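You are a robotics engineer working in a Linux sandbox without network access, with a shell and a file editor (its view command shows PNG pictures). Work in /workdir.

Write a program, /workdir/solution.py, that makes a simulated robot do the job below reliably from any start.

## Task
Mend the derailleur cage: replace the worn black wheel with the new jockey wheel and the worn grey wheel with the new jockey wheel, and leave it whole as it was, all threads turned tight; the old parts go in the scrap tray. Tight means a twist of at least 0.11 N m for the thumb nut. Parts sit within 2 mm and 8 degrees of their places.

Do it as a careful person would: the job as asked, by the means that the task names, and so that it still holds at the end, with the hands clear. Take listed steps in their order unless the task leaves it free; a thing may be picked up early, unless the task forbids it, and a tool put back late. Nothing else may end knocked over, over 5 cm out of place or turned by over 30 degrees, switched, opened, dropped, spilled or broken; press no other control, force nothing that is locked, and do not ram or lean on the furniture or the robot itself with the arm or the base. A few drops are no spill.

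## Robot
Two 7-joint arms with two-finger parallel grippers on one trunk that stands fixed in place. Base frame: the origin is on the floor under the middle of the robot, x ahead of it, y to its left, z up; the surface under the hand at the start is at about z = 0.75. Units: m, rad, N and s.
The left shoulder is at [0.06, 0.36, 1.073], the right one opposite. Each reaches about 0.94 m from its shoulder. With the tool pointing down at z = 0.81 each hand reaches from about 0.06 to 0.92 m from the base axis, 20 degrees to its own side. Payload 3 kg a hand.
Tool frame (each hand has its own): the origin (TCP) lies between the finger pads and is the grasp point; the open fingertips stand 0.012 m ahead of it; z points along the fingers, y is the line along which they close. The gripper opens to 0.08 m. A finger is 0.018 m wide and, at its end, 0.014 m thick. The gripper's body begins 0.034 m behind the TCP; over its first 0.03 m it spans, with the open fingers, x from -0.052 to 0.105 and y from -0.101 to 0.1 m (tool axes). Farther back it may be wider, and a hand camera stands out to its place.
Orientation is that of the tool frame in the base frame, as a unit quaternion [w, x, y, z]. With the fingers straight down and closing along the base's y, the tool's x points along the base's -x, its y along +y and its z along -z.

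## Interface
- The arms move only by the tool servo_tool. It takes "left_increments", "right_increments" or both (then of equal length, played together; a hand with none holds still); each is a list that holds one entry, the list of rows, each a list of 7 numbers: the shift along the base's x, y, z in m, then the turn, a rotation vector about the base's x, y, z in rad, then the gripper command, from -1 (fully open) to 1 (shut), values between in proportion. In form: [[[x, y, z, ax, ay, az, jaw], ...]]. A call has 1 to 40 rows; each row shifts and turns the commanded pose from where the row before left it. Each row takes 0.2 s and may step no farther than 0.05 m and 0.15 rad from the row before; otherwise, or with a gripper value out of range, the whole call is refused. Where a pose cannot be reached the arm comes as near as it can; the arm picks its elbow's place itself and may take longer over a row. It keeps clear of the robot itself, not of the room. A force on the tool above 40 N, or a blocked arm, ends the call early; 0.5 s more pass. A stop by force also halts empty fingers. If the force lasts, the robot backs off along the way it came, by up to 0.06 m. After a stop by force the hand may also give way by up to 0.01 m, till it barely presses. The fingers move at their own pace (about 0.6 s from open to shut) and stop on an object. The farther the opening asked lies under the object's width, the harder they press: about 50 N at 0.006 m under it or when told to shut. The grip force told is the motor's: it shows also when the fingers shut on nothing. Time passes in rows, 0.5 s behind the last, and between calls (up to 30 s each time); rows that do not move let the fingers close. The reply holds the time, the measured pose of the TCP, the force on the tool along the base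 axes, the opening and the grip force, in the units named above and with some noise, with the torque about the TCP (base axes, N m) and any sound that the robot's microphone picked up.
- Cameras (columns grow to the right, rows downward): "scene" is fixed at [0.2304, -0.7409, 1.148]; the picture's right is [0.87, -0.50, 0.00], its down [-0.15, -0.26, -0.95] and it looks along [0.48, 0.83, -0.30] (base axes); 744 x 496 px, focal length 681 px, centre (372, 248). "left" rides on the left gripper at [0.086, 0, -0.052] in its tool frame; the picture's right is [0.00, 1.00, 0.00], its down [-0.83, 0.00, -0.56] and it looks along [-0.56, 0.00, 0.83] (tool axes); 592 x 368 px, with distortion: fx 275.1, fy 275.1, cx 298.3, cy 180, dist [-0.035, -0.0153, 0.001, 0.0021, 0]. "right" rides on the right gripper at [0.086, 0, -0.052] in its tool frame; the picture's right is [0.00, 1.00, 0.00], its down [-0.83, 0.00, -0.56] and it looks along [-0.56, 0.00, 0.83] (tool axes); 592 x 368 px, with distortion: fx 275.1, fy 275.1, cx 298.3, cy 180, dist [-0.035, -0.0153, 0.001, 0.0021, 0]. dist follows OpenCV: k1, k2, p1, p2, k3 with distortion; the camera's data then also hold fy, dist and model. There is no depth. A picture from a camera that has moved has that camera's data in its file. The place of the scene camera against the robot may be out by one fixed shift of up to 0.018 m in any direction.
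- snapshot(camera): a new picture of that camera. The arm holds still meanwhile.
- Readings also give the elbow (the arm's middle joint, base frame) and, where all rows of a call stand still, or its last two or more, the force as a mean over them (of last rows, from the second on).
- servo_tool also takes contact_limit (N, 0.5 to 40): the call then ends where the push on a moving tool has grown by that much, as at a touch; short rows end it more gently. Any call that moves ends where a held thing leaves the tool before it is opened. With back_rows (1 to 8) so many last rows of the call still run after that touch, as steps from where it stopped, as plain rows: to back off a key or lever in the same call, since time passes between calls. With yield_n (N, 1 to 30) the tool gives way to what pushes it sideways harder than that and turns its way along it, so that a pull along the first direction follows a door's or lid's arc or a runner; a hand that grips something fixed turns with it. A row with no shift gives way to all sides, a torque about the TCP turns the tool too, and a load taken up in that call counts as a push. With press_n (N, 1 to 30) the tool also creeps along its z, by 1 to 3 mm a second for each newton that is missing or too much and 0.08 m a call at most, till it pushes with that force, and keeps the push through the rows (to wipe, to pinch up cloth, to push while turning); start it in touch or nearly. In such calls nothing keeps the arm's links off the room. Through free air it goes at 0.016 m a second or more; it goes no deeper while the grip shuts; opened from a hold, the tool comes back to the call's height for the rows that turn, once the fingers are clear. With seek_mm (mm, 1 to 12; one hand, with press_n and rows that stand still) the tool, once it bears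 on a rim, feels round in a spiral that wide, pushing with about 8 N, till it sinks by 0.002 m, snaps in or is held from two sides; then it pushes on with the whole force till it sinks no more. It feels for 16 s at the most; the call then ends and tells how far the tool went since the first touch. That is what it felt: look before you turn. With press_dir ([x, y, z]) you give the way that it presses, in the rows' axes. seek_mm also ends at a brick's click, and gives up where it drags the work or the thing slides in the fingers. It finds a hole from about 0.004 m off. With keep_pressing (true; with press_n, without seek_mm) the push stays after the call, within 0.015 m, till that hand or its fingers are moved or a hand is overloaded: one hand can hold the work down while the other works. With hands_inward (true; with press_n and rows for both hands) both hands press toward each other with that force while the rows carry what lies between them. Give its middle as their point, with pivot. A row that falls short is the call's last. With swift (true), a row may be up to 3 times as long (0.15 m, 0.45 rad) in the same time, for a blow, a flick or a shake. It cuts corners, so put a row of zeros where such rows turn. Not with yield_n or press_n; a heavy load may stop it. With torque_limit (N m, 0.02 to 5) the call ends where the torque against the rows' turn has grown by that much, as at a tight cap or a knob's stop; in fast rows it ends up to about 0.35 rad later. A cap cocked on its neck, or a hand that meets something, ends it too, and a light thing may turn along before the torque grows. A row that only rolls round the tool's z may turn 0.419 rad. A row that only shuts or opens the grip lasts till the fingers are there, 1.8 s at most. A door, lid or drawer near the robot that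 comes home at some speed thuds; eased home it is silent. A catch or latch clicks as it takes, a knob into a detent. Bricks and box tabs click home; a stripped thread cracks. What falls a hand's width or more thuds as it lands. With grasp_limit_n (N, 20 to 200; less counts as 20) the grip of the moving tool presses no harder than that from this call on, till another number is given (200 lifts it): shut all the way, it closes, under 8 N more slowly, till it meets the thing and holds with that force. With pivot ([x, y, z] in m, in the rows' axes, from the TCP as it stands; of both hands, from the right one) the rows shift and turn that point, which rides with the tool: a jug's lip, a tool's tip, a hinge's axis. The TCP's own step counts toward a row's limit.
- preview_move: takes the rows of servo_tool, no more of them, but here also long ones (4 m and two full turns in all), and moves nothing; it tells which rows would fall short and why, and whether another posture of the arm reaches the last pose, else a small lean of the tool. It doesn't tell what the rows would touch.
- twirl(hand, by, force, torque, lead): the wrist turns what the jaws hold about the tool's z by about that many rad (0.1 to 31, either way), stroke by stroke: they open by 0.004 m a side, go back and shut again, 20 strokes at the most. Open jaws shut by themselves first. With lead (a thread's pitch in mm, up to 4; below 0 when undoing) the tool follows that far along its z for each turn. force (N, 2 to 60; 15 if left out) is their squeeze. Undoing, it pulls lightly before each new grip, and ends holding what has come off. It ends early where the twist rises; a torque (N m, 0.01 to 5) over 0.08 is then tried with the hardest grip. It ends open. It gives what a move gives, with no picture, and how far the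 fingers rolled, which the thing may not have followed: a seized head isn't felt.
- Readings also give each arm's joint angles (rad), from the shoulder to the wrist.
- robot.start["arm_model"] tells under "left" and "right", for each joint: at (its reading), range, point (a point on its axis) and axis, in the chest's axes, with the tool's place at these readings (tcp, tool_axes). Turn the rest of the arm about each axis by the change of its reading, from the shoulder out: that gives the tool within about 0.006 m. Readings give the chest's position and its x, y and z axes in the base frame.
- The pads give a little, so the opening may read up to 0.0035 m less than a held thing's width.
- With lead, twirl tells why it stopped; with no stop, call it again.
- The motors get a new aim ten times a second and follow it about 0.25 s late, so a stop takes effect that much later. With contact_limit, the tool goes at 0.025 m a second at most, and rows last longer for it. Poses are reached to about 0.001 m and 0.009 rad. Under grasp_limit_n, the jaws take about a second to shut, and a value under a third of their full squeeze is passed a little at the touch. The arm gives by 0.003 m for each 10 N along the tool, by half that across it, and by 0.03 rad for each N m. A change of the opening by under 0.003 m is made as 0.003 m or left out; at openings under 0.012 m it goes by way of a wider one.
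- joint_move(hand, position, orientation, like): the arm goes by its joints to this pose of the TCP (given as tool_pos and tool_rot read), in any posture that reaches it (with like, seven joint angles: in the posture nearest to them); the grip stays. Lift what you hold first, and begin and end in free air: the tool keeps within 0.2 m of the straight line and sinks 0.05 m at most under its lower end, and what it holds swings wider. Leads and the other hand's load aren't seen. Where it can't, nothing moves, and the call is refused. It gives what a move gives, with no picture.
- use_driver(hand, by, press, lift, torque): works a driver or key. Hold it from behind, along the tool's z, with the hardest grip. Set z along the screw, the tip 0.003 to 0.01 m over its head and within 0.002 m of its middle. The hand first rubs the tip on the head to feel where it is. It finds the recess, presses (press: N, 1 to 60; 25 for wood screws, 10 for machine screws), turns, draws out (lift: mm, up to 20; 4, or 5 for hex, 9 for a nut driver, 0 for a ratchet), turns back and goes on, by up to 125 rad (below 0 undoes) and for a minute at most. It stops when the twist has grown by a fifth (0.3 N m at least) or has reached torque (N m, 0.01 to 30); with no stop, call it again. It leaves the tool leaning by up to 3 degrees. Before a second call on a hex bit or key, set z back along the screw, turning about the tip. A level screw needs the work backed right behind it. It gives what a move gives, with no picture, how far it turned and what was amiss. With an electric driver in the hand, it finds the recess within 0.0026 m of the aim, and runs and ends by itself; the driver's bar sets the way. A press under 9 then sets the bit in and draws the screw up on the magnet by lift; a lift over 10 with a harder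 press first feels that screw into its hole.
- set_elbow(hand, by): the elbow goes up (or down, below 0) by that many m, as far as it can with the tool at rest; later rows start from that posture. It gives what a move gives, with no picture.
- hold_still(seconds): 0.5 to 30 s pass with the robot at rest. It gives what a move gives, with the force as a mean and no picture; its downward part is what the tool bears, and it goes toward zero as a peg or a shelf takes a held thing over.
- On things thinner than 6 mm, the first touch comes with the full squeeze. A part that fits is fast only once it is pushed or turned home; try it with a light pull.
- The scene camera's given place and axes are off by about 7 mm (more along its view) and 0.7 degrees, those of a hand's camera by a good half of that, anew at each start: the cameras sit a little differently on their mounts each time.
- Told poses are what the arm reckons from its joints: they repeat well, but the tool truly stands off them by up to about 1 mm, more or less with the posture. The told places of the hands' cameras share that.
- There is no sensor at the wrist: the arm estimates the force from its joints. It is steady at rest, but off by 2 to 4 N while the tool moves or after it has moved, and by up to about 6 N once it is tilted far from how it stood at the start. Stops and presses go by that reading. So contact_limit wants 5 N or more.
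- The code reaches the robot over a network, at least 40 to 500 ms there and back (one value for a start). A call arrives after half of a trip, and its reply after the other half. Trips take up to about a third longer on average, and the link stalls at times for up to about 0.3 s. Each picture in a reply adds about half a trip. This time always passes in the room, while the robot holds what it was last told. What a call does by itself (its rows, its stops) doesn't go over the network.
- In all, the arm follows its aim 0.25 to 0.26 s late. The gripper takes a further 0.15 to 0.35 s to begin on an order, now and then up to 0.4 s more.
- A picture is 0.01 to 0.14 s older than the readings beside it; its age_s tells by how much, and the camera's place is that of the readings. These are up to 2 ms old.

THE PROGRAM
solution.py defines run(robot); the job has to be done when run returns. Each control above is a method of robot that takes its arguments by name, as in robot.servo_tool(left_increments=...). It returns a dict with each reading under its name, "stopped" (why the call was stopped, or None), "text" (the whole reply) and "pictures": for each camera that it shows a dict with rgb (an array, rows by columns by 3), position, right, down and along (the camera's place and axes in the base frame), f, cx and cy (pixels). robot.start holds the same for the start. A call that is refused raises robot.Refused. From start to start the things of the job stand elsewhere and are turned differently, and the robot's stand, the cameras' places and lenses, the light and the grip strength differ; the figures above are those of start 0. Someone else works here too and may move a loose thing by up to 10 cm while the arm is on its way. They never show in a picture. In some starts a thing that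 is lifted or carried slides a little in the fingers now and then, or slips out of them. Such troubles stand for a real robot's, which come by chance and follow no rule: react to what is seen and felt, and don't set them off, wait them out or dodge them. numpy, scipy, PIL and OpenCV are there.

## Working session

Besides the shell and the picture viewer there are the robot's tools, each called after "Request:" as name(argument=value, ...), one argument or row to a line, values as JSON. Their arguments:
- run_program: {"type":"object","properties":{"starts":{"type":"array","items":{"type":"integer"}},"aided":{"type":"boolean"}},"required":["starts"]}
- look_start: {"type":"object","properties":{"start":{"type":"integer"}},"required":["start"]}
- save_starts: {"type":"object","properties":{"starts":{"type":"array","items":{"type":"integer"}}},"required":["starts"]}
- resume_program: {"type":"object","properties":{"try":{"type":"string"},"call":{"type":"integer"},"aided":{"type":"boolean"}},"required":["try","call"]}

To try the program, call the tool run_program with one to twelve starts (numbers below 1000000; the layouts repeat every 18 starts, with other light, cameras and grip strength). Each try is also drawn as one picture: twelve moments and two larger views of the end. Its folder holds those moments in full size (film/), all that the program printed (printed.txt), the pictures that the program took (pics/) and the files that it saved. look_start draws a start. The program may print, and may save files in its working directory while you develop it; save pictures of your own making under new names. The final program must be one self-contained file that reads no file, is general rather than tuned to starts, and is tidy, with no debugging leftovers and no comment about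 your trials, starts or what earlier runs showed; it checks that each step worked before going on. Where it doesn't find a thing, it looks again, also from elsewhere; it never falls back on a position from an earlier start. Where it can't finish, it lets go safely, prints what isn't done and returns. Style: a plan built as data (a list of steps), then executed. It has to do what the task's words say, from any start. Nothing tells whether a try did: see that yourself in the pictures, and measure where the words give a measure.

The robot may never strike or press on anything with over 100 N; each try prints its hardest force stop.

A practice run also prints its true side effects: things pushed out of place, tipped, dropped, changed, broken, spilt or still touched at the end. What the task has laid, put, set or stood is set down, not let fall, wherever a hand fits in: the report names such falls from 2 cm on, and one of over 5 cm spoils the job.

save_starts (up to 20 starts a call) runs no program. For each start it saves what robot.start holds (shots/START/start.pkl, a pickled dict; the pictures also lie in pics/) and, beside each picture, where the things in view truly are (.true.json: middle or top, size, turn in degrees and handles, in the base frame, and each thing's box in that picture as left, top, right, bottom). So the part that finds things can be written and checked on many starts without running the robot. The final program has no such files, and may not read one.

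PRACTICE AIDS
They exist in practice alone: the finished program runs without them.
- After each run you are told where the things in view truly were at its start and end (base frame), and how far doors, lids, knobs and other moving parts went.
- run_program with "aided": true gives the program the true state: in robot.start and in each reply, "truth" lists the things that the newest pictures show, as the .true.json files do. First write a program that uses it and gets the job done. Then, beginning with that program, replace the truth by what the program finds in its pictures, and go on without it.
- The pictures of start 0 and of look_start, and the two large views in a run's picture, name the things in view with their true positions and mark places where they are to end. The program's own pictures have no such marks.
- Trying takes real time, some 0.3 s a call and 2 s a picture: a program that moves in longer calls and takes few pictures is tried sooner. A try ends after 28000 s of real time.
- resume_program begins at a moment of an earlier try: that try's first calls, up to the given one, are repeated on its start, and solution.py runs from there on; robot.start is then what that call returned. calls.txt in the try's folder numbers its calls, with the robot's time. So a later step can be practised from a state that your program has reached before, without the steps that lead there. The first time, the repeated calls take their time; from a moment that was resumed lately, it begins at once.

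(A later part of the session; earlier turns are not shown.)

```bash
cd /workdir && sh summ.sh 011 | cut -c1-170 | head -230
```

```text
--- runs/011_start37 == end (t601)
   #47 !! TEST drops first nut
   #48 !! Trying to lay the first nut aside: the first nut has left the fingers.
   #61 !! Trying to lay the first nut aside: the fingers do not get down to the first nut.
   #116 !! TEST moved board by 0.076
   #120  find board: FAILED [0.7114 0.4089 0.75  ] yaw-103.4 tilt0.0 ERR[45.4 61.9] dyaw-11.4  [0.01/0 0.01/0 0.04/2 0.06/3 0.10/6 0.08/4 0.06/0 0.04/2] 0.4s
   #148 !! TEST drops plate
   #149 !! Trying to lay the plate aside: the plate has left the fingers.
   #162 !! Trying to lay the plate aside: the fingers do not get down to the plate.
   #175 !! Trying to lay the plate aside: the fingers do not get down to the plate.
   #188 !! Trying to lay the plate aside: the fingers do not get down to the plate.
   #202 !! Trying to lay the plate aside: the fingers do not get down to the plate.
   #215 !! Trying to lay the plate aside: the fingers do not get down to the plate.
   #229 !! Trying to lay the plate aside: the fingers do not get down to the plate.
   #244 !! Trying to lay the plate aside: the fingers do not get down to the plate.
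   #257 !! Trying to lay the plate aside: the fingers do not get down to the plate.
   #270 !! Trying to lay the plate aside: the fingers do not get down to the plate.
   #275 !! Not done: lay the plate aside; scrap the worn black wheel; fit a new wheel in its place; scrap the worn grey wheel; fit a new wheel in its place; p
--- runs/011_start39 == end (t1068)
   #46 !! TEST drops first nut
   #47 !! Trying to lay the first nut aside: the first nut has left the fingers.
   #57  find first nut: FAILED [0.6022 0.1905 0.7478] yaw-3.7 tilt0.0 ERR[ 0.2 -0.5 -2.2] dyaw-91.7  [0.56/12 0.56/12 0.45/10 0.45/10 0.40/8 0.40/8 0.50/10 0
   #70  hold first nut: SLID off[-0.7 -0.2 12.7] [0.5314 0.2524 0.8324] yaw5.4 tilt0.1 ERR[ 0.4 -0.6 -0.6] dyaw-82.6  0.4s
   #107 !! TEST moved board by 0.073
   #127 !! TEST moved cage by 0.034
   #157   #157 t367 l set_elbow1r d[0. 0. 0.] a0.00 {'by': 0.3} -> [0.6105 0.359  1.15  ] yaw0.00 tilt0.00 w0.0289 F[-1.3 -0.1 -1.2] Tz0.05 j[ 2.2 -2.2 -0. ]
   #158   #158 t372 l joint_move1r d[0. 0. 0.] a0.00 {'position': [0.6105, 0.359, 1.15], 'orientation': [-0.001, -0.002, 1.0, -0.001], 'like': [0.047, -0.459,
   #190 !! TEST drops first new wheel
   #191 !! Trying to fit a new wheel in its place: the first new wheel has left the fingers.
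   #215 seek [0.6917 0.1136 0.8185]it sank and bears again, or is held from
   #231 !! TEST drops worn grey wheel
   #232 !! Trying to scrap the worn grey wheel: the worn grey wheel has left the fingers.
   #238  find worn grey wheel: OK [ 0.5814 -0.1139  0.7718] yaw-2.3 tilt0.0 ERR[-6.6  9.1 18.5] dyaw1.3  [0.61/120 0.61/120 0.20/36 0.20/36 0.25/39 0.25/39 *0
   #273 !! TEST drops second new wheel
   #274 !! Trying to fit a new wheel in its place: the second new wheel has left the fingers.
   #301 seek [0.6217 0.092  0.8186]it sank and bears again, or is held from
   #303  hold second new wheel: steady off[-0.3 -0.6 14.5] [0.6222 0.0911 0.804 ] yaw-15.9 tilt0.0 ERR[ 1.2  0.1 -2.3] dyaw0.6  0.9s
   #345 !! TEST drops first nut
   #346 !! Trying to set the first nut on its stud: the first nut has left the fingers.
   nip 9 deg
   #413 !! TEST moved board by 0.096
   #436 seek [0.6216 0.0915 0.8372]it sank and bears again, or is held from
   nip 9 deg
--- runs/011_start41 == end (t566)
   #46 !! TEST drops first nut
   #47 !! Trying to lay the first nut aside: the first nut has left the fingers.
   #61 !! Trying to lay the first nut aside: the first nut lay askew and needs a fresh grip.
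   #79   #79 t195 l set_elbow1r d[0. 0. 0.] a0.00 {'by': 0.3} -> [0.6107 0.3598 1.1507] yaw0.00 tilt0.01 w0.0298 F[-0.7 -0.2 -0.5] Tz-0.01 j[-1.4  1.3 -0.1]
   #80   #80 t198 l joint_move1r d[0. 0. 0.] a0.00 {'position': [0.6107, 0.3598, 1.1507], 'orientation': [0.002, -0.002, 1.0, 0.002], 'like': [0.042, -0.201,
   #105 !! TEST drops second nut
   #106 !! Trying to lay the second nut aside: the second nut has left the fingers.
   #112  find second nut: OK [0.577  0.4039 0.7746] yaw10.6 tilt0.0 ERR[-3.  -9.1 15.6] dyaw-37.4  [0.34/15 0.34/15 0.45/20 0.45/20 0.52/23 0.52/23 0.47/18 0.
   #148 !! TEST drops plate
   #149 !! Trying to lay the plate aside: the plate has left the fingers.
   #162 !! Trying to lay the plate aside: the fingers do not get down to the plate.
   #175 !! Trying to lay the plate aside: the fingers do not get down to the plate.
   #188 !! Trying to lay the plate aside: the fingers do not get down to the plate.
   #201 !! Trying to lay the plate aside: the fingers do not get down to the plate.
   #214 !! Trying to lay the plate aside: the fingers do not get down to the plate.
   #227 !! Trying to lay the plate aside: the fingers do not get down to the plate.
   #240 !! Trying to lay the plate aside: the fingers do not get down to the plate.
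   #252 !! Trying to lay the plate aside: the fingers do not get down to the plate.
   #264 !! Trying to lay the plate aside: the fingers do not get down to the plate.
   #269 !! Not done: lay the plate aside; scrap the worn black wheel; fit a new wheel in its place; scrap the worn grey wheel; fit a new wheel in its place; p
--- runs/011_start44 == end (t1755)
   #125 !! TEST moved cage by 0.060
   #162 !! TEST drops first new wheel
   #163 !! Trying to fit a new wheel in its place: the first new wheel has left the fingers.
   #177 !! Trying to fit a new wheel in its place: the first new wheel lay askew and needs a fresh grip.
   #225 !! TEST drops worn grey wheel
   #226 !! Trying to scrap the worn grey wheel: the worn grey wheel has left the fingers.
   #232  find worn grey wheel: OK [0.6931 0.077  0.7602] yaw-6.6 tilt0.0 ERR[ 47.1  96.  -24.1] dyaw15.7  [0.20/2 0.20/2 0.39/77 0.39/77 0.41/73 0.41/73 0.52/
   #236  find worn grey wheel: FAILED [0.6931 0.077  0.7602] yaw-6.6 tilt0.0 ERR[ 47.1  96.  -24.1] dyaw15.7  [0.35/8 0.35/8 0.11/15 0.11/15 0.30/10 0.30/10 0
   #240  find worn grey wheel: FAILED [0.6931 0.077  0.7602] yaw-6.6 tilt0.0 ERR[ 47.1  96.  -24.1] dyaw15.7  [0.50/27 0.50/27 0.59/39 0.59/39 0.35/71 0.35/71
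   #244  find worn grey wheel: FAILED [0.6931 0.077  0.7602] yaw-6.6 tilt0.0 ERR[ 47.1  96.  -24.1] dyaw15.7  [0.52/52 0.52/52 0.57/57 0.57/57 0.46/87 0.46/87
   #248  find worn grey wheel: FAILED [0.6931 0.077  0.7602] yaw-6.6 tilt0.0 ERR[ 47.1  96.  -24.1] dyaw15.7  [0.28/45 0.28/45 0.32/60 0.32/60 0.35/66 0.35/66
   #252  find worn grey wheel: OK [ 0.5384 -0.1207  0.7686] yaw4.4 tilt0.0 ERR[-2.6 18.3 15.3] dyaw0.7  [0.43/29 0.43/29 0.33/22 0.33/22 *0.65/108 *0.65/108 0
   #256  find worn grey wheel: FAILED [ 0.5384 -0.1207  0.7686] yaw4.4 tilt0.0 ERR[-2.6 18.3 15.3] dyaw0.7  [0.16/17 0.16/17 0.08/9 0.08/9 0.16/17 0.16/17 0.0
   #260  find worn grey wheel: OK [ 0.6568 -0.0115  0.7624] yaw3.6 tilt0.0 ERR[ 10.8   7.5 -21.9] dyaw-6.9  [0.61/126 0.61/126 0.55/95 0.55/95 0.38/73 0.38/73
   #264  find worn grey wheel: FAILED [ 0.6568 -0.0115  0.7624] yaw3.6 tilt0.0 ERR[ 10.8   7.5 -21.9] dyaw-6.9  [0.00/0 0.00/0 0.20/21 0.20/21 0.27/50 0.27/50
   #268  find worn grey wheel: OK [ 0.657  -0.014   0.7624] yaw-4.1 tilt0.0 ERR[ 11.    5.  -21.9] dyaw-14.6  [0.54/55 0.54/55 *0.54/62 *0.54/62] 0.1s
   #271 !! Trying to scrap the worn grey wheel: the fingers do not get down to the worn grey wheel.
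   #277  find worn grey wheel: OK [ 0.6565 -0.0131  0.7624] yaw-1.4 tilt0.0 ERR[ 10.5   5.9 -21.9] dyaw-13.8  [*0.55/62 *0.55/62 *0.55/66 *0.55/66] 0.1s
   #281  find worn grey wheel: FAILED [ 0.6565 -0.0131  0.7624] yaw-1.4 tilt0.0 ERR[ 10.5   5.9 -21.9] dyaw-13.8  [0.00/0 0.00/0 0.19/7 0.19/7 0.36/70 0.36/70
   #285  find worn grey wheel: OK [ 0.6568 -0.0124  0.7624] yaw0.5 tilt0.0 ERR[ 10.8   6.6 -21.9] dyaw-11.9  [*0.55/64 *0.55/64 *0.55/66 *0.55/66] 0.1s
   #288 !! Trying to scrap the worn grey wheel: the fingers do not get down to the worn grey wheel.
   #294  find worn grey wheel: OK [ 0.6562 -0.0129  0.7644] yaw1.1 tilt0.0 ERR[ 10.2   6.1 -19.9] dyaw-11.3  [*0.58/63 *0.58/63 0.57/67 0.57/67] 0.1s
   #298  find worn grey wheel: FAILED [ 0.6562 -0.0129  0.7644] yaw1.1 tilt0.0 ERR[ 10.2   6.1 -19.9] dyaw-11.3  [0.38/75 0.38/75 0.26/9 0.26/9 0.39/74 0.39/7
   #302  find worn grey wheel: OK [ 0.6559 -0.0124  0.7644] yaw-0.1 tilt0.0 ERR[  9.9   6.6 -19.9] dyaw-12.5  [*0.52/60 *0.52/60 *0.56/67 *0.56/67] 0.1s
   #305 !! Trying to scrap the worn grey wheel: the fingers do not get down to the worn grey wheel.
   #311  find worn grey wheel: OK [ 0.6563 -0.0127  0.7644] yaw1.4 tilt0.0 ERR[ 10.3   6.3 -19.9] dyaw-12.1  [*0.58/68 *0.58/68 *0.59/69 *0.59/69] 0.1s
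   #315  find worn grey wheel: OK [ 0.5474 -0.1275  0.7644] yaw3.4 tilt0.0 ERR[ 6.4 11.5 11.1] dyaw-0.3  [0.35/44 0.35/44 0.36/22 0.36/22 0.19/33 0.19/33 0.21
   #319  find worn grey wheel: FAILED [ 0.5474 -0.1275  0.7644] yaw3.4 tilt0.0 ERR[ 6.4 11.5 11.1] dyaw-0.3  [0.08/9 0.08/9 0.37/69 0.37/69 0.12/12 0.12/12 0.
   #323  find worn grey wheel: FAILED [ 0.5474 -0.1275  0.7644] yaw3.4 tilt0.0 ERR[ 6.4 11.5 11.1] dyaw-0.3  [0.60/46 0.60/46 0.34/63 0.34/63 0.56/89 0.56/89 
   #327  find worn grey wheel: FAILED [ 0.5474 -0.1275  0.7644] yaw3.4 tilt0.0 ERR[ 6.4 11.5 11.1] dyaw-0.3  [0.11/14 0.11/14 0.59/116 0.59/116 0.09/7 0.09/7 
   #331  find worn grey wheel: OK [ 0.6554 -0.0109  0.7666] yaw6.7 tilt0.0 ERR[  9.4   8.1 -17.7] dyaw-6.7  [*0.63/123 *0.63/123 *0.66/128 *0.66/128 *0.65/132
   #335  find worn grey wheel: OK [ 0.5502 -0.1298  0.7618] yaw2.5 tilt0.0 ERR[9.2 9.2 8.5] dyaw-1.2  [0.23/38 0.23/38 0.51/46 0.51/46 0.13/3 0.13/3 0.24/24 0
   #339  find worn grey wheel: FAILED [ 0.5502 -0.1298  0.7618] yaw2.5 tilt0.0 ERR[9.2 9.2 8.5] dyaw-1.2  [0.13/8 0.13/8 0.39/71 0.39/71 0.16/16 0.16/16 0.14/
   #343  find worn grey wheel: FAILED [ 0.5502 -0.1298  0.7618] yaw2.5 tilt0.0 ERR[9.2 9.2 8.5] dyaw-1.2  [0.56/92 0.56/92 0.49/92 0.49/92 0.34/67 0.34/67 0.5
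   #347  find worn grey wheel: FAILED [ 0.5502 -0.1298  0.7618] yaw2.5 tilt0.0 ERR[9.2 9.2 8.5] dyaw-1.2  [0.61/120 0.61/120 0.10/12 0.10/12 0.10/14 0.10/14 0
   #351  find worn grey wheel: OK [ 0.6535 -0.0116  0.7686] yaw4.6 tilt0.0 ERR[  7.5   7.4 -15.7] dyaw-8.9  [0.60/25 0.60/25 *0.70/141 *0.70/141 *0.71/145 *0.
   #355  find worn grey wheel: FAILED [ 0.6535 -0.0116  0.7686] yaw4.6 tilt0.0 ERR[  7.5   7.4 -15.7] dyaw-8.9  [0.08/9 0.08/9 0.22/35 0.22/35 0.44/73 0.44/73
   #359  find worn grey wheel: FAILED [ 0.6535 -0.0116  0.7686] yaw4.6 tilt0.0 ERR[  7.5   7.4 -15.7] dyaw-8.9  [0.61/121 0.61/121 0.36/63 0.36/63 0.28/49 0.2
   #363  find worn grey wheel: FAILED [ 0.6535 -0.0116  0.7686] yaw4.6 tilt0.0 ERR[  7.5   7.4 -15.7] dyaw-8.9  [0.47/49 0.47/49 0.24/45 0.24/45 0.37/71 0.37/
   #367  find worn grey wheel: FAILED [ 0.6535 -0.0116  0.7686] yaw4.6 tilt0.0 ERR[  7.5   7.4 -15.7] dyaw-8.9  [0.47/96 0.47/96 0.40/73 0.40/73 0.36/65 0.36/
   #371  find worn grey wheel: OK [ 0.538  -0.126   0.7666] yaw3.3 tilt0.0 ERR[-3.  13.  13.3] dyaw-0.4  [*0.69/121 *0.69/121 0.40/26 0.40/26 *0.67/115 *0.67/
   #375  find worn grey wheel: FAILED [ 0.538  -0.126   0.7666] yaw3.3 tilt0.0 ERR[-3.  13.  13.3] dyaw-0.4  [0.14/9 0.14/9 0.41/81 0.41/81 0.16/9 0.16/9 0.13
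   #379  find worn grey wheel: FAILED [ 0.538  -0.126   0.7666] yaw3.3 tilt0.0 ERR[-3.  13.  13.3] dyaw-0.4  [0.58/116 0.58/116 0.55/102 0.55/102 0.37/71 0.37
   #383  find worn grey wheel: FAILED [ 0.538  -0.126   0.7666] yaw3.3 tilt0.0 ERR[-3.  13.  13.3] dyaw-0.4  [0.09/7 0.09/7 0.62/123 0.62/123 0.10/9 0.10/9 0.
   #387  find worn grey wheel: OK [ 0.657  -0.0105  0.7632] yaw3.9 tilt0.0 ERR[ 11.    8.5 -21.1] dyaw-9.6  [0.63/124 0.63/124 *0.66/129 *0.66/129 *0.65/126 *
   #387 !! Trying to scrap the worn grey wheel: the worn grey wheel does not keep still.
   #393  find worn grey wheel: OK [ 0.6578 -0.0102  0.7632] yaw9.1 tilt0.0 ERR[ 11.8   8.8 -21.1] dyaw-4.4  [*0.56/59 *0.56/59 0.58/65 0.58/65] 0.1s
   #397  find worn grey wheel: OK [ 0.5515 -0.1286  0.7632] yaw3.2 tilt0.0 ERR[10.5 10.4  9.9] dyaw-0.6  [0.21/34 0.21/34 0.59/56 0.59/56 0.25/29 0.25/29 0.13
   #401  find worn grey wheel: FAILED [ 0.5515 -0.1286  0.7632] yaw3.2 tilt0.0 ERR[10.5 10.4  9.9] dyaw-0.6  [0.11/5 0.11/5 0.44/84 0.44/84 0.15/13 0.15/13 0.
   #405  find worn grey wheel: FAILED [ 0.5515 -0.1286  0.7632] yaw3.2 tilt0.0 ERR[10.5 10.4  9.9] dyaw-0.6  [0.49/93 0.49/93 0.33/56 0.33/56 0.56/96 0.56/96 
   #409  find worn grey wheel: FAILED [ 0.5515 -0.1286  0.7632] yaw3.2 tilt0.0 ERR[10.5 10.4  9.9] dyaw-0.6  [0.63/121 0.63/121 0.10/13 0.10/13 0.10/14 0.10/1
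   #413  find worn grey wheel: OK [ 0.654  -0.0115  0.7679] yaw5.7 tilt0.0 ERR[  8.    7.5 -16.4] dyaw-7.8  [*0.66/128 *0.66/128 *0.67/136 *0.67/136 0.50/72 0
   #417  find worn grey wheel: FAILED [ 0.654  -0.0115  0.7679] yaw5.7 tilt0.0 ERR[  8.    7.5 -16.4] dyaw-7.8  [0.53/92 0.53/92 0.09/10 0.09/10 0.13/16 0.13/
   #421  find worn grey wheel: OK [ 0.6553 -0.0125  0.7679] yaw1.6 tilt0.0 ERR[  9.3   6.5 -16.4] dyaw-11.9  [0.55/58 0.55/58 *0.61/73 *0.61/73] 0.1s
   #424 !! Trying to scrap the worn grey wheel: the fingers did not close on the worn grey wheel.
   #443  hold worn grey wheel: SLID off[12.8 -1.8  7.8] [ 0.4855 -0.171   0.8352] yaw-38.2 tilt26.5 ERR[-10.4  -1.2   4.4] dyaw-8.7  1.1s
   #484 !! TEST moved board by 0.059
   #539 seek [0.6538 0.025  0.836 ]it sank and bears again, or is held from
   nip 0 deg
   nip 15 deg
--- runs/011_start46 == end (t1043)
   #7 !! TEST moved cage by 0.040
   #49 !! TEST moved board by 0.047
   #95 !! TEST drops second nut
   #96 !! Trying to lay the second nut aside: the second nut has left the fingers.
   #104   #104 t305 l set_elbow1r d[0. 0. 0.] a0.00 {'by': 0.3} -> [0.6101 0.3601 1.1498] yaw-0.00 tilt0.01 w0.0121 F[-0.8  0.6 -1.6] Tz0.06 j[ 2.  -2.1 -0.1]
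   #105   #105 t310 l joint_move1r d[0. 0. 0.] a0.00 {'position': [0.6101, 0.3601, 1.1498], 'orientation': [0.003, 0.001, 1.0, -0.001], 'like': [0.168, -0.403
   #128 !! TEST moved cage by 0.071
   #215 !! TEST drops worn grey wheel
   #216 !! Trying to scrap the worn grey wheel: the worn grey wheel has left the fingers.
   #246 !! TEST moved board by 0.094
   #250  find board: FAILED [0.5825 0.4683 0.75  ] yaw-86.6 tilt0.0 ERR[13.5 93.3] dyaw0.4  [0.00/0 0.00/0] 0.3s
   #250  find second new wheel: FAILED [0.6636 0.5192 0.7665] yaw-86.6 tilt0.0 ERR[11.6 94.2  0.2] dyaw0.4  [0.00/0 0.00/0] 0.1s
   #254  find board: FAILED [0.5825 0.4683 0.75  ] yaw-86.6 tilt0.0 ERR[13.5 93.3] dyaw0.4  [0.36/0 0.57/59 0.10/8 0.11/7 0.27/6 0.26/4 0.04/5 0.06/7] 0.5s
   #254  find second new wheel: FAILED [0.6636 0.5192 0.7665] yaw-86.6 tilt0.0 ERR[11.6 94.2  0.2] dyaw0.4  [0.00/0 0.00/0] 0.1s
   #293 !! TEST drops plate
   #294 !! Trying to put the plate back: the plate has left the fingers.
   #344 seek [0.6281 0.1296 0.8361] timeout
   #344 !! Trying to set the first nut on its stud: the first nut does not go down to its place.
   #350  hold first nut: SLID off[ 1.6  0.4 16.8] [0.5881 0.3771 0.829 ] yaw-105.2 tilt19.0 ERR[ 0.  -0.2 -0.3] dyaw137.9  0.5s
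   #368  find cage: FAILED [0.6248 0.0923 0.75  ] yaw-96.5 tilt0.0 ERR[  29.8 -109.7] dyaw-7.5  [0.02/10 0.03/11 0.41/70 0.44/79 0.41/70 0.44/79] 0.7s
   #377  find cage: OK [0.5968 0.1994 0.75  ] yaw-90.8 tilt0.0 ERR[ 1.8 -2.6] dyaw-1.8  [*0.47/131 *0.48/136 0.25/67 0.43/116] 0.2s
   #383 seek [0.5953 0.2378 0.843 ]it sank and bears again, or is held from
   #391  find cage: OK [0.5974 0.2002 0.75  ] yaw-90.8 tilt0.0 ERR[ 2.4 -2.8] dyaw-1.8  [*0.47/173 *0.48/178 0.26/95 0.40/137] 0.2s
   #391 !! Trying to set the first nut on its stud: the first nut is not at its place.
   #397  find cage: OK [0.5974 0.1997 0.75  ] yaw-90.8 tilt0.0 ERR[ 2.4 -3.3] dyaw-1.8  [*0.57/223 *0.57/222 0.30/105 *0.57/223] 0.3s
   #401 !! Trying to set the first nut on its stud: the first nut does not come off.
   #407  find cage: OK [0.5975 0.2001 0.75  ] yaw-90.8 tilt0.0 ERR[ 2.5 -2.9] dyaw-1.8  [*0.59/218 *0.59/221 0.36/118 *0.58/218] 0.3s
   #411 !! Trying to set the first nut on its stud: the first nut does not come off.
   #417  find cage: OK [0.5975 0.2001 0.75  ] yaw-91.1 tilt0.0 ERR[ 2.5 -2.9] dyaw-2.1  [*0.61/224 *0.61/226 *0.61/226 *0.61/222] 0.2s
   #421 !! Trying to set the first nut on its stud: the first nut does not come off.
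   #427  find cage: OK [0.5972 0.1999 0.75  ] yaw-91.1 tilt0.0 ERR[ 2.2 -3.1] dyaw-2.1  [*0.56/201 *0.55/198 *0.44/151 *0.55/198] 0.3s
   #431 !! Trying to set the first nut on its stud: the first nut does not come off.
   #437  find cage: OK [0.596  0.1992 0.75  ] yaw-90.3 tilt0.0 ERR[ 1.  -3.8] dyaw-1.3  [*0.50/213 *0.51/201 *0.47/175 *0.51/208] 0.2s
   #441 !! Trying to set the first nut on its stud: the first nut does not come off.
   #447  find cage: OK [0.5958 0.199  0.75  ] yaw-90.3 tilt0.0 ERR[ 0.8 -4. ] dyaw-1.3  [*0.57/231 *0.54/213 *0.46/143 *0.55/215] 0.3s
   #451 !! Trying to set the first nut on its stud: the first nut does not come off.
   #457  find cage: OK [0.5972 0.2005 0.75  ] yaw-90.4 tilt0.0 ERR[ 2.2 -2.5] dyaw-1.4  [0.42/169 *0.47/176 0.29/101 0.41/130] 0.3s
   #461 !! Trying to set the first nut on its stud: the first nut does not come off.
   #467  find cage: OK [0.5971 0.2006 0.75  ] yaw-90.6 tilt0.0 ERR[ 2.1 -2.4] dyaw-1.6  [*0.54/185 *0.53/177 0.14/60 0.13/54] 0.3s
   #471 !! Trying to set the first nut on its stud: the first nut does not come off.
   #476 !! Not done: set the first nut on its stud; tighten the first nut; set the second nut on its stud; tighten the second nut; take the hands clear.
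--- runs/011_start48 == end (t1294)
   #47 !! TEST drops first nut
   #48 !! Trying to lay the first nut aside: the first nut has left the fingers.
   #58  find first nut: OK [0.6465 0.2613 0.7615] yaw-123.5 tilt79.9 ERR[-1.2  0.2  4.4] dyaw130.5  [*0.64/46 *0.64/46 *0.67/46 *0.67/46 *0.75/55 *0.75/55] 0
   #61 !! Trying to lay the first nut aside: the fingers do not get down to the first nut.
   #74 !! Trying to lay the first nut aside: the fingers do not get down to the first nut.
   #80  find first nut: OK [0.6477 0.262  0.7557] yaw-125.4 tilt88.2 ERR[-0.2  0.9 -2.5] dyaw128.7  [*0.71/49 *0.71/49 *0.74/51 *0.74/51 *0.71/49 *0.71/49] 0
   #87 !! Trying to lay the first nut aside: the fingers do not get down to the first nut.
   #93  find first nut: OK [0.648  0.2621 0.7557] yaw-125.7 tilt88.1 ERR[ 0.   1.  -2.5] dyaw128.4  [*0.80/60 *0.80/60 *0.79/59 *0.79/59 *0.78/59 *0.78/59] 0
   #100 !! Trying to lay the first nut aside: the fingers do not get down to the first nut.
   #129 !! Trying to lay the first nut aside: the fingers do not get down to the first nut.
   #143 !! Trying to lay the first nut aside: the fingers do not get down to the first nut.
   #159  find first nut: OK [0.6431 0.2549 0.7645] yaw55.8 tilt88.9 ERR[0.9 2.  6.4] dyaw-91.2  [0.29/22 0.29/22 0.31/23 0.31/23 0.37/26 0.37/26 0.42/32 0.42/
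   #162 !! Trying to lay the first nut aside: the fingers do not get down to the first nut.
   #172  find first nut: OK [0.6428 0.2545 0.7613] yaw57.3 tilt88.5 ERR[0.5 1.7 3.2] dyaw-89.7  [*0.86/53 *0.86/53 *0.86/68 *0.86/68 0.36/23 0.36/23] 0.1s
   #176 !! Trying to lay the first nut aside: the first nut lay askew and needs a fresh grip.
   #182  hold first nut: SLID off[-6.2 -0.7 14.5] [0.5319 0.3513 0.83  ] yaw126.0 tilt38.9 ERR[-0.1 -0.3 -0.1] dyaw-21.0  0.5s
   #213 !! Trying to undo the second nut: the second nut does not come off.
   #217   #217 t512 l set_elbow1r d[0. 0. 0.] a0.00 {'by': 0.3} -> [0.6099 0.36   1.1499] yaw-0.00 tilt0.00 w0.0278 F[ 0.1  0.1 -0.3] Tz0.13 j[ 1.8 -1.9 -0.1]
   #218   #218 t515 l joint_move1r d[0. 0. 0.] a0.00 {'position': [0.6099, 0.36, 1.1499], 'orientation': [0.002, 0.002, 1.0, -0.001], 'like': [0.026, -0.377, 
   #232 !! Trying to undo the second nut: the second nut does not come off.
   #248 !! TEST moved board by 0.098
   #318 !! TEST moved board by 0.089
   #322  find board: FAILED [0.7137 0.3351 0.75  ] yaw-68.9 tilt0.0 ERR[ 82.7 -30.9] dyaw10.1  [0.05/0 0.06/2 0.02/0 0.03/2 0.03/4 0.05/4] 0.4s
   #322  find first new wheel: FAILED [0.8086 0.3224 0.7665] yaw-68.9 tilt0.0 ERR[ 85.6 -13.6   0.2] dyaw10.1  [0.01/1 0.01/1] 0.1s
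   #326  find board: FAILED [0.7137 0.3351 0.75  ] yaw-68.9 tilt0.0 ERR[ 82.7 -30.9] dyaw10.1  [0.04/0 0.03/0 0.03/1 0.10/0 0.03/1 0.05/5] 0.4s
   #326  find first new wheel: FAILED [0.8086 0.3224 0.7665] yaw-68.9 tilt0.0 ERR[ 85.6 -13.6   0.2] dyaw10.1  [0.00/0 0.00/0] 0.1s
   #334  find first new wheel: OK [0.722  0.3372 0.7688] yaw-78.6 tilt0.0 ERR[-1.   1.2  2.5] dyaw0.4  [*0.84/165 *0.83/163 *0.83/164 *0.83/163] 0.2s
   #351 seek [0.6965 0.0969 0.8269]it sank and bears again, or is held from
   #353 seek [0.6983 0.0978 0.8174]it sank and bears again, or is held from
   #385 !! TEST moved board by 0.075
   #389  find board: FAILED [0.7051 0.3531 0.75  ] yaw-56.2 tilt0.0 ERR[ 74.1 -12.9] dyaw22.8  [0.01/0 0.33/1] 0.3s
   #389  find second new wheel: FAILED [0.7493 0.438  0.7665] yaw-56.2 tilt0.0 ERR[43.3 12.   0.2] dyaw-9.9  [0.05/7 0.08/11] 0.1s
   #393  find board: FAILED [0.7051 0.3531 0.75  ] yaw-56.2 tilt0.0 ERR[ 74.1 -12.9] dyaw22.8  [0.08/12 0.08/10 0.20/3 0.21/6 0.51/12 0.52/12 0.08/10 0.09/11]
   #393  find second new wheel: FAILED [0.7493 0.438  0.7665] yaw-56.2 tilt0.0 ERR[43.3 12.   0.2] dyaw-9.9  [0.08/10 0.11/19] 0.1s
   #418 seek [0.6443 0.0464 0.8144]it sank and bears again, or is held from
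   nip 0 deg
   #520 !! TEST drops second nut
   #521 !! Trying to set the second nut on its stud: the second nut has left the fingers.
   #527  find second nut: OK [0.754  0.0788 0.771 ] yaw126.0 tilt88.4 ERR[ 53.1 -13.2 -52.1] dyaw55.0  [0.38/25 0.38/25 0.36/25 0.36/25 0.39/23 0.39/23 0.34/2
   #531  find second nut: FAILED [0.754  0.0788 0.771 ] yaw126.0 tilt88.4 ERR[ 53.1 -13.2 -52.1] dyaw55.0  [0.26/2 0.26/2 0.45/4 0.45/4 0.43/7 0.43/7 0.46/7 0
   #535  find second nut: OK [ 0.6138 -0.0153  0.7573] yaw42.1 tilt81.6 ERR[ 0.5 -3.  -1.4] dyaw90.1  [0.41/26 0.41/26 0.46/34 0.46/34 0.56/39 0.56/39 0.41/26
   #543 !! Trying to set the second nut on its stud: the second nut lay askew and needs a fresh grip.
   #549  hold second nut: SLID off[-5.2 -1.1  8.9] [0.5496 0.2898 0.836 ] yaw109.6 tilt38.2 ERR[-0.6 -0.4 -0. ] dyaw70.6  0.4s
   #572 seek [0.6437 0.0461 0.8364]it sank and bears again, or is held from
   nip 9 deg
--- runs/011_start50 == end (t1560)
   #49 !! TEST drops first nut
   #50 !! Trying to lay the first nut aside: the first nut has left the fingers.
   #106 !! TEST moved board by 0.063
   #152   #152 t414 l set_elbow1r d[0. 0. 0.] a0.00 {'by': 0.3} -> [0.6099 0.3598 1.1493] yaw0.01 tilt0.00 w0.0287 F[-0.1 -0.7 -0.5] Tz-0.17 j[ 2.3 -2.3 -0. ]
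   #153   #153 t419 l joint_move1r d[0. 0. 0.] a0.00 {'position': [0.6099, 0.3598, 1.1493], 'orientation': [-0.002, -0.003, 1.0, 0.001], 'like': [-0.049, -0.1
   #177 !! TEST moved board by 0.068
   #181  find board: FAILED [0.5538 0.3469 0.75  ] yaw-55.4 tilt0.0 ERR[ 21.8 -64.1] dyaw25.6  [0.06/2 0.42/3 0.19/13 0.27/21 0.17/16 0.31/12 0.07/1 0.10/8] 0
   #181  find first new wheel: FAILED [0.649  0.3567 0.7665] yaw-55.4 tilt0.0 ERR[ 26.  -22.3   0.2] dyaw-7.1  [0.13/24 0.15/24] 0.1s
   #185  find board: FAILED [0.5538 0.3469 0.75  ] yaw-55.4 tilt0.0 ERR[ 21.8 -64.1] dyaw25.6  [0.07/10 0.07/9 0.04/7 0.06/8 0.59/70 0.59/69 0.08/11 0.08/10] 
   #185  find first new wheel: FAILED [0.649  0.3567 0.7665] yaw-55.4 tilt0.0 ERR[ 26.  -22.3   0.2] dyaw-7.1  [0.10/12 0.16/28] 0.1s
   #224 !! TEST drops worn grey wheel
   #225 !! Trying to scrap the worn grey wheel: the worn grey wheel has left the fingers.
   #231  find worn grey wheel: FAILED [0.6157 0.0471 0.75  ] yaw-0.0 tilt0.0 ERR[ 11.7 -14.8   0.7] dyaw-4.4  [0.57/114 0.57/114 0.56/110 0.56/110 0.29/48 0.2
   #235  find worn grey wheel: FAILED [0.6157 0.0471 0.75  ] yaw-0.0 tilt0.0 ERR[ 11.7 -14.8   0.7] dyaw-4.4  [0.49/96 0.49/96 0.48/91 0.48/91 0.23/45 0.23/45
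   #239  find worn grey wheel: FAILED [0.6157 0.0471 0.75  ] yaw-0.0 tilt0.0 ERR[ 11.7 -14.8   0.7] dyaw-4.4  [0.34/36 0.34/36 0.31/30 0.31/30 0.39/70 0.39/70
   #243  find worn grey wheel: FAILED [0.6157 0.0471 0.75  ] yaw-0.0 tilt0.0 ERR[ 11.7 -14.8   0.7] dyaw-4.4  [0.17/4 0.17/4 0.58/117 0.58/117 0.23/4 0.23/4 0
```

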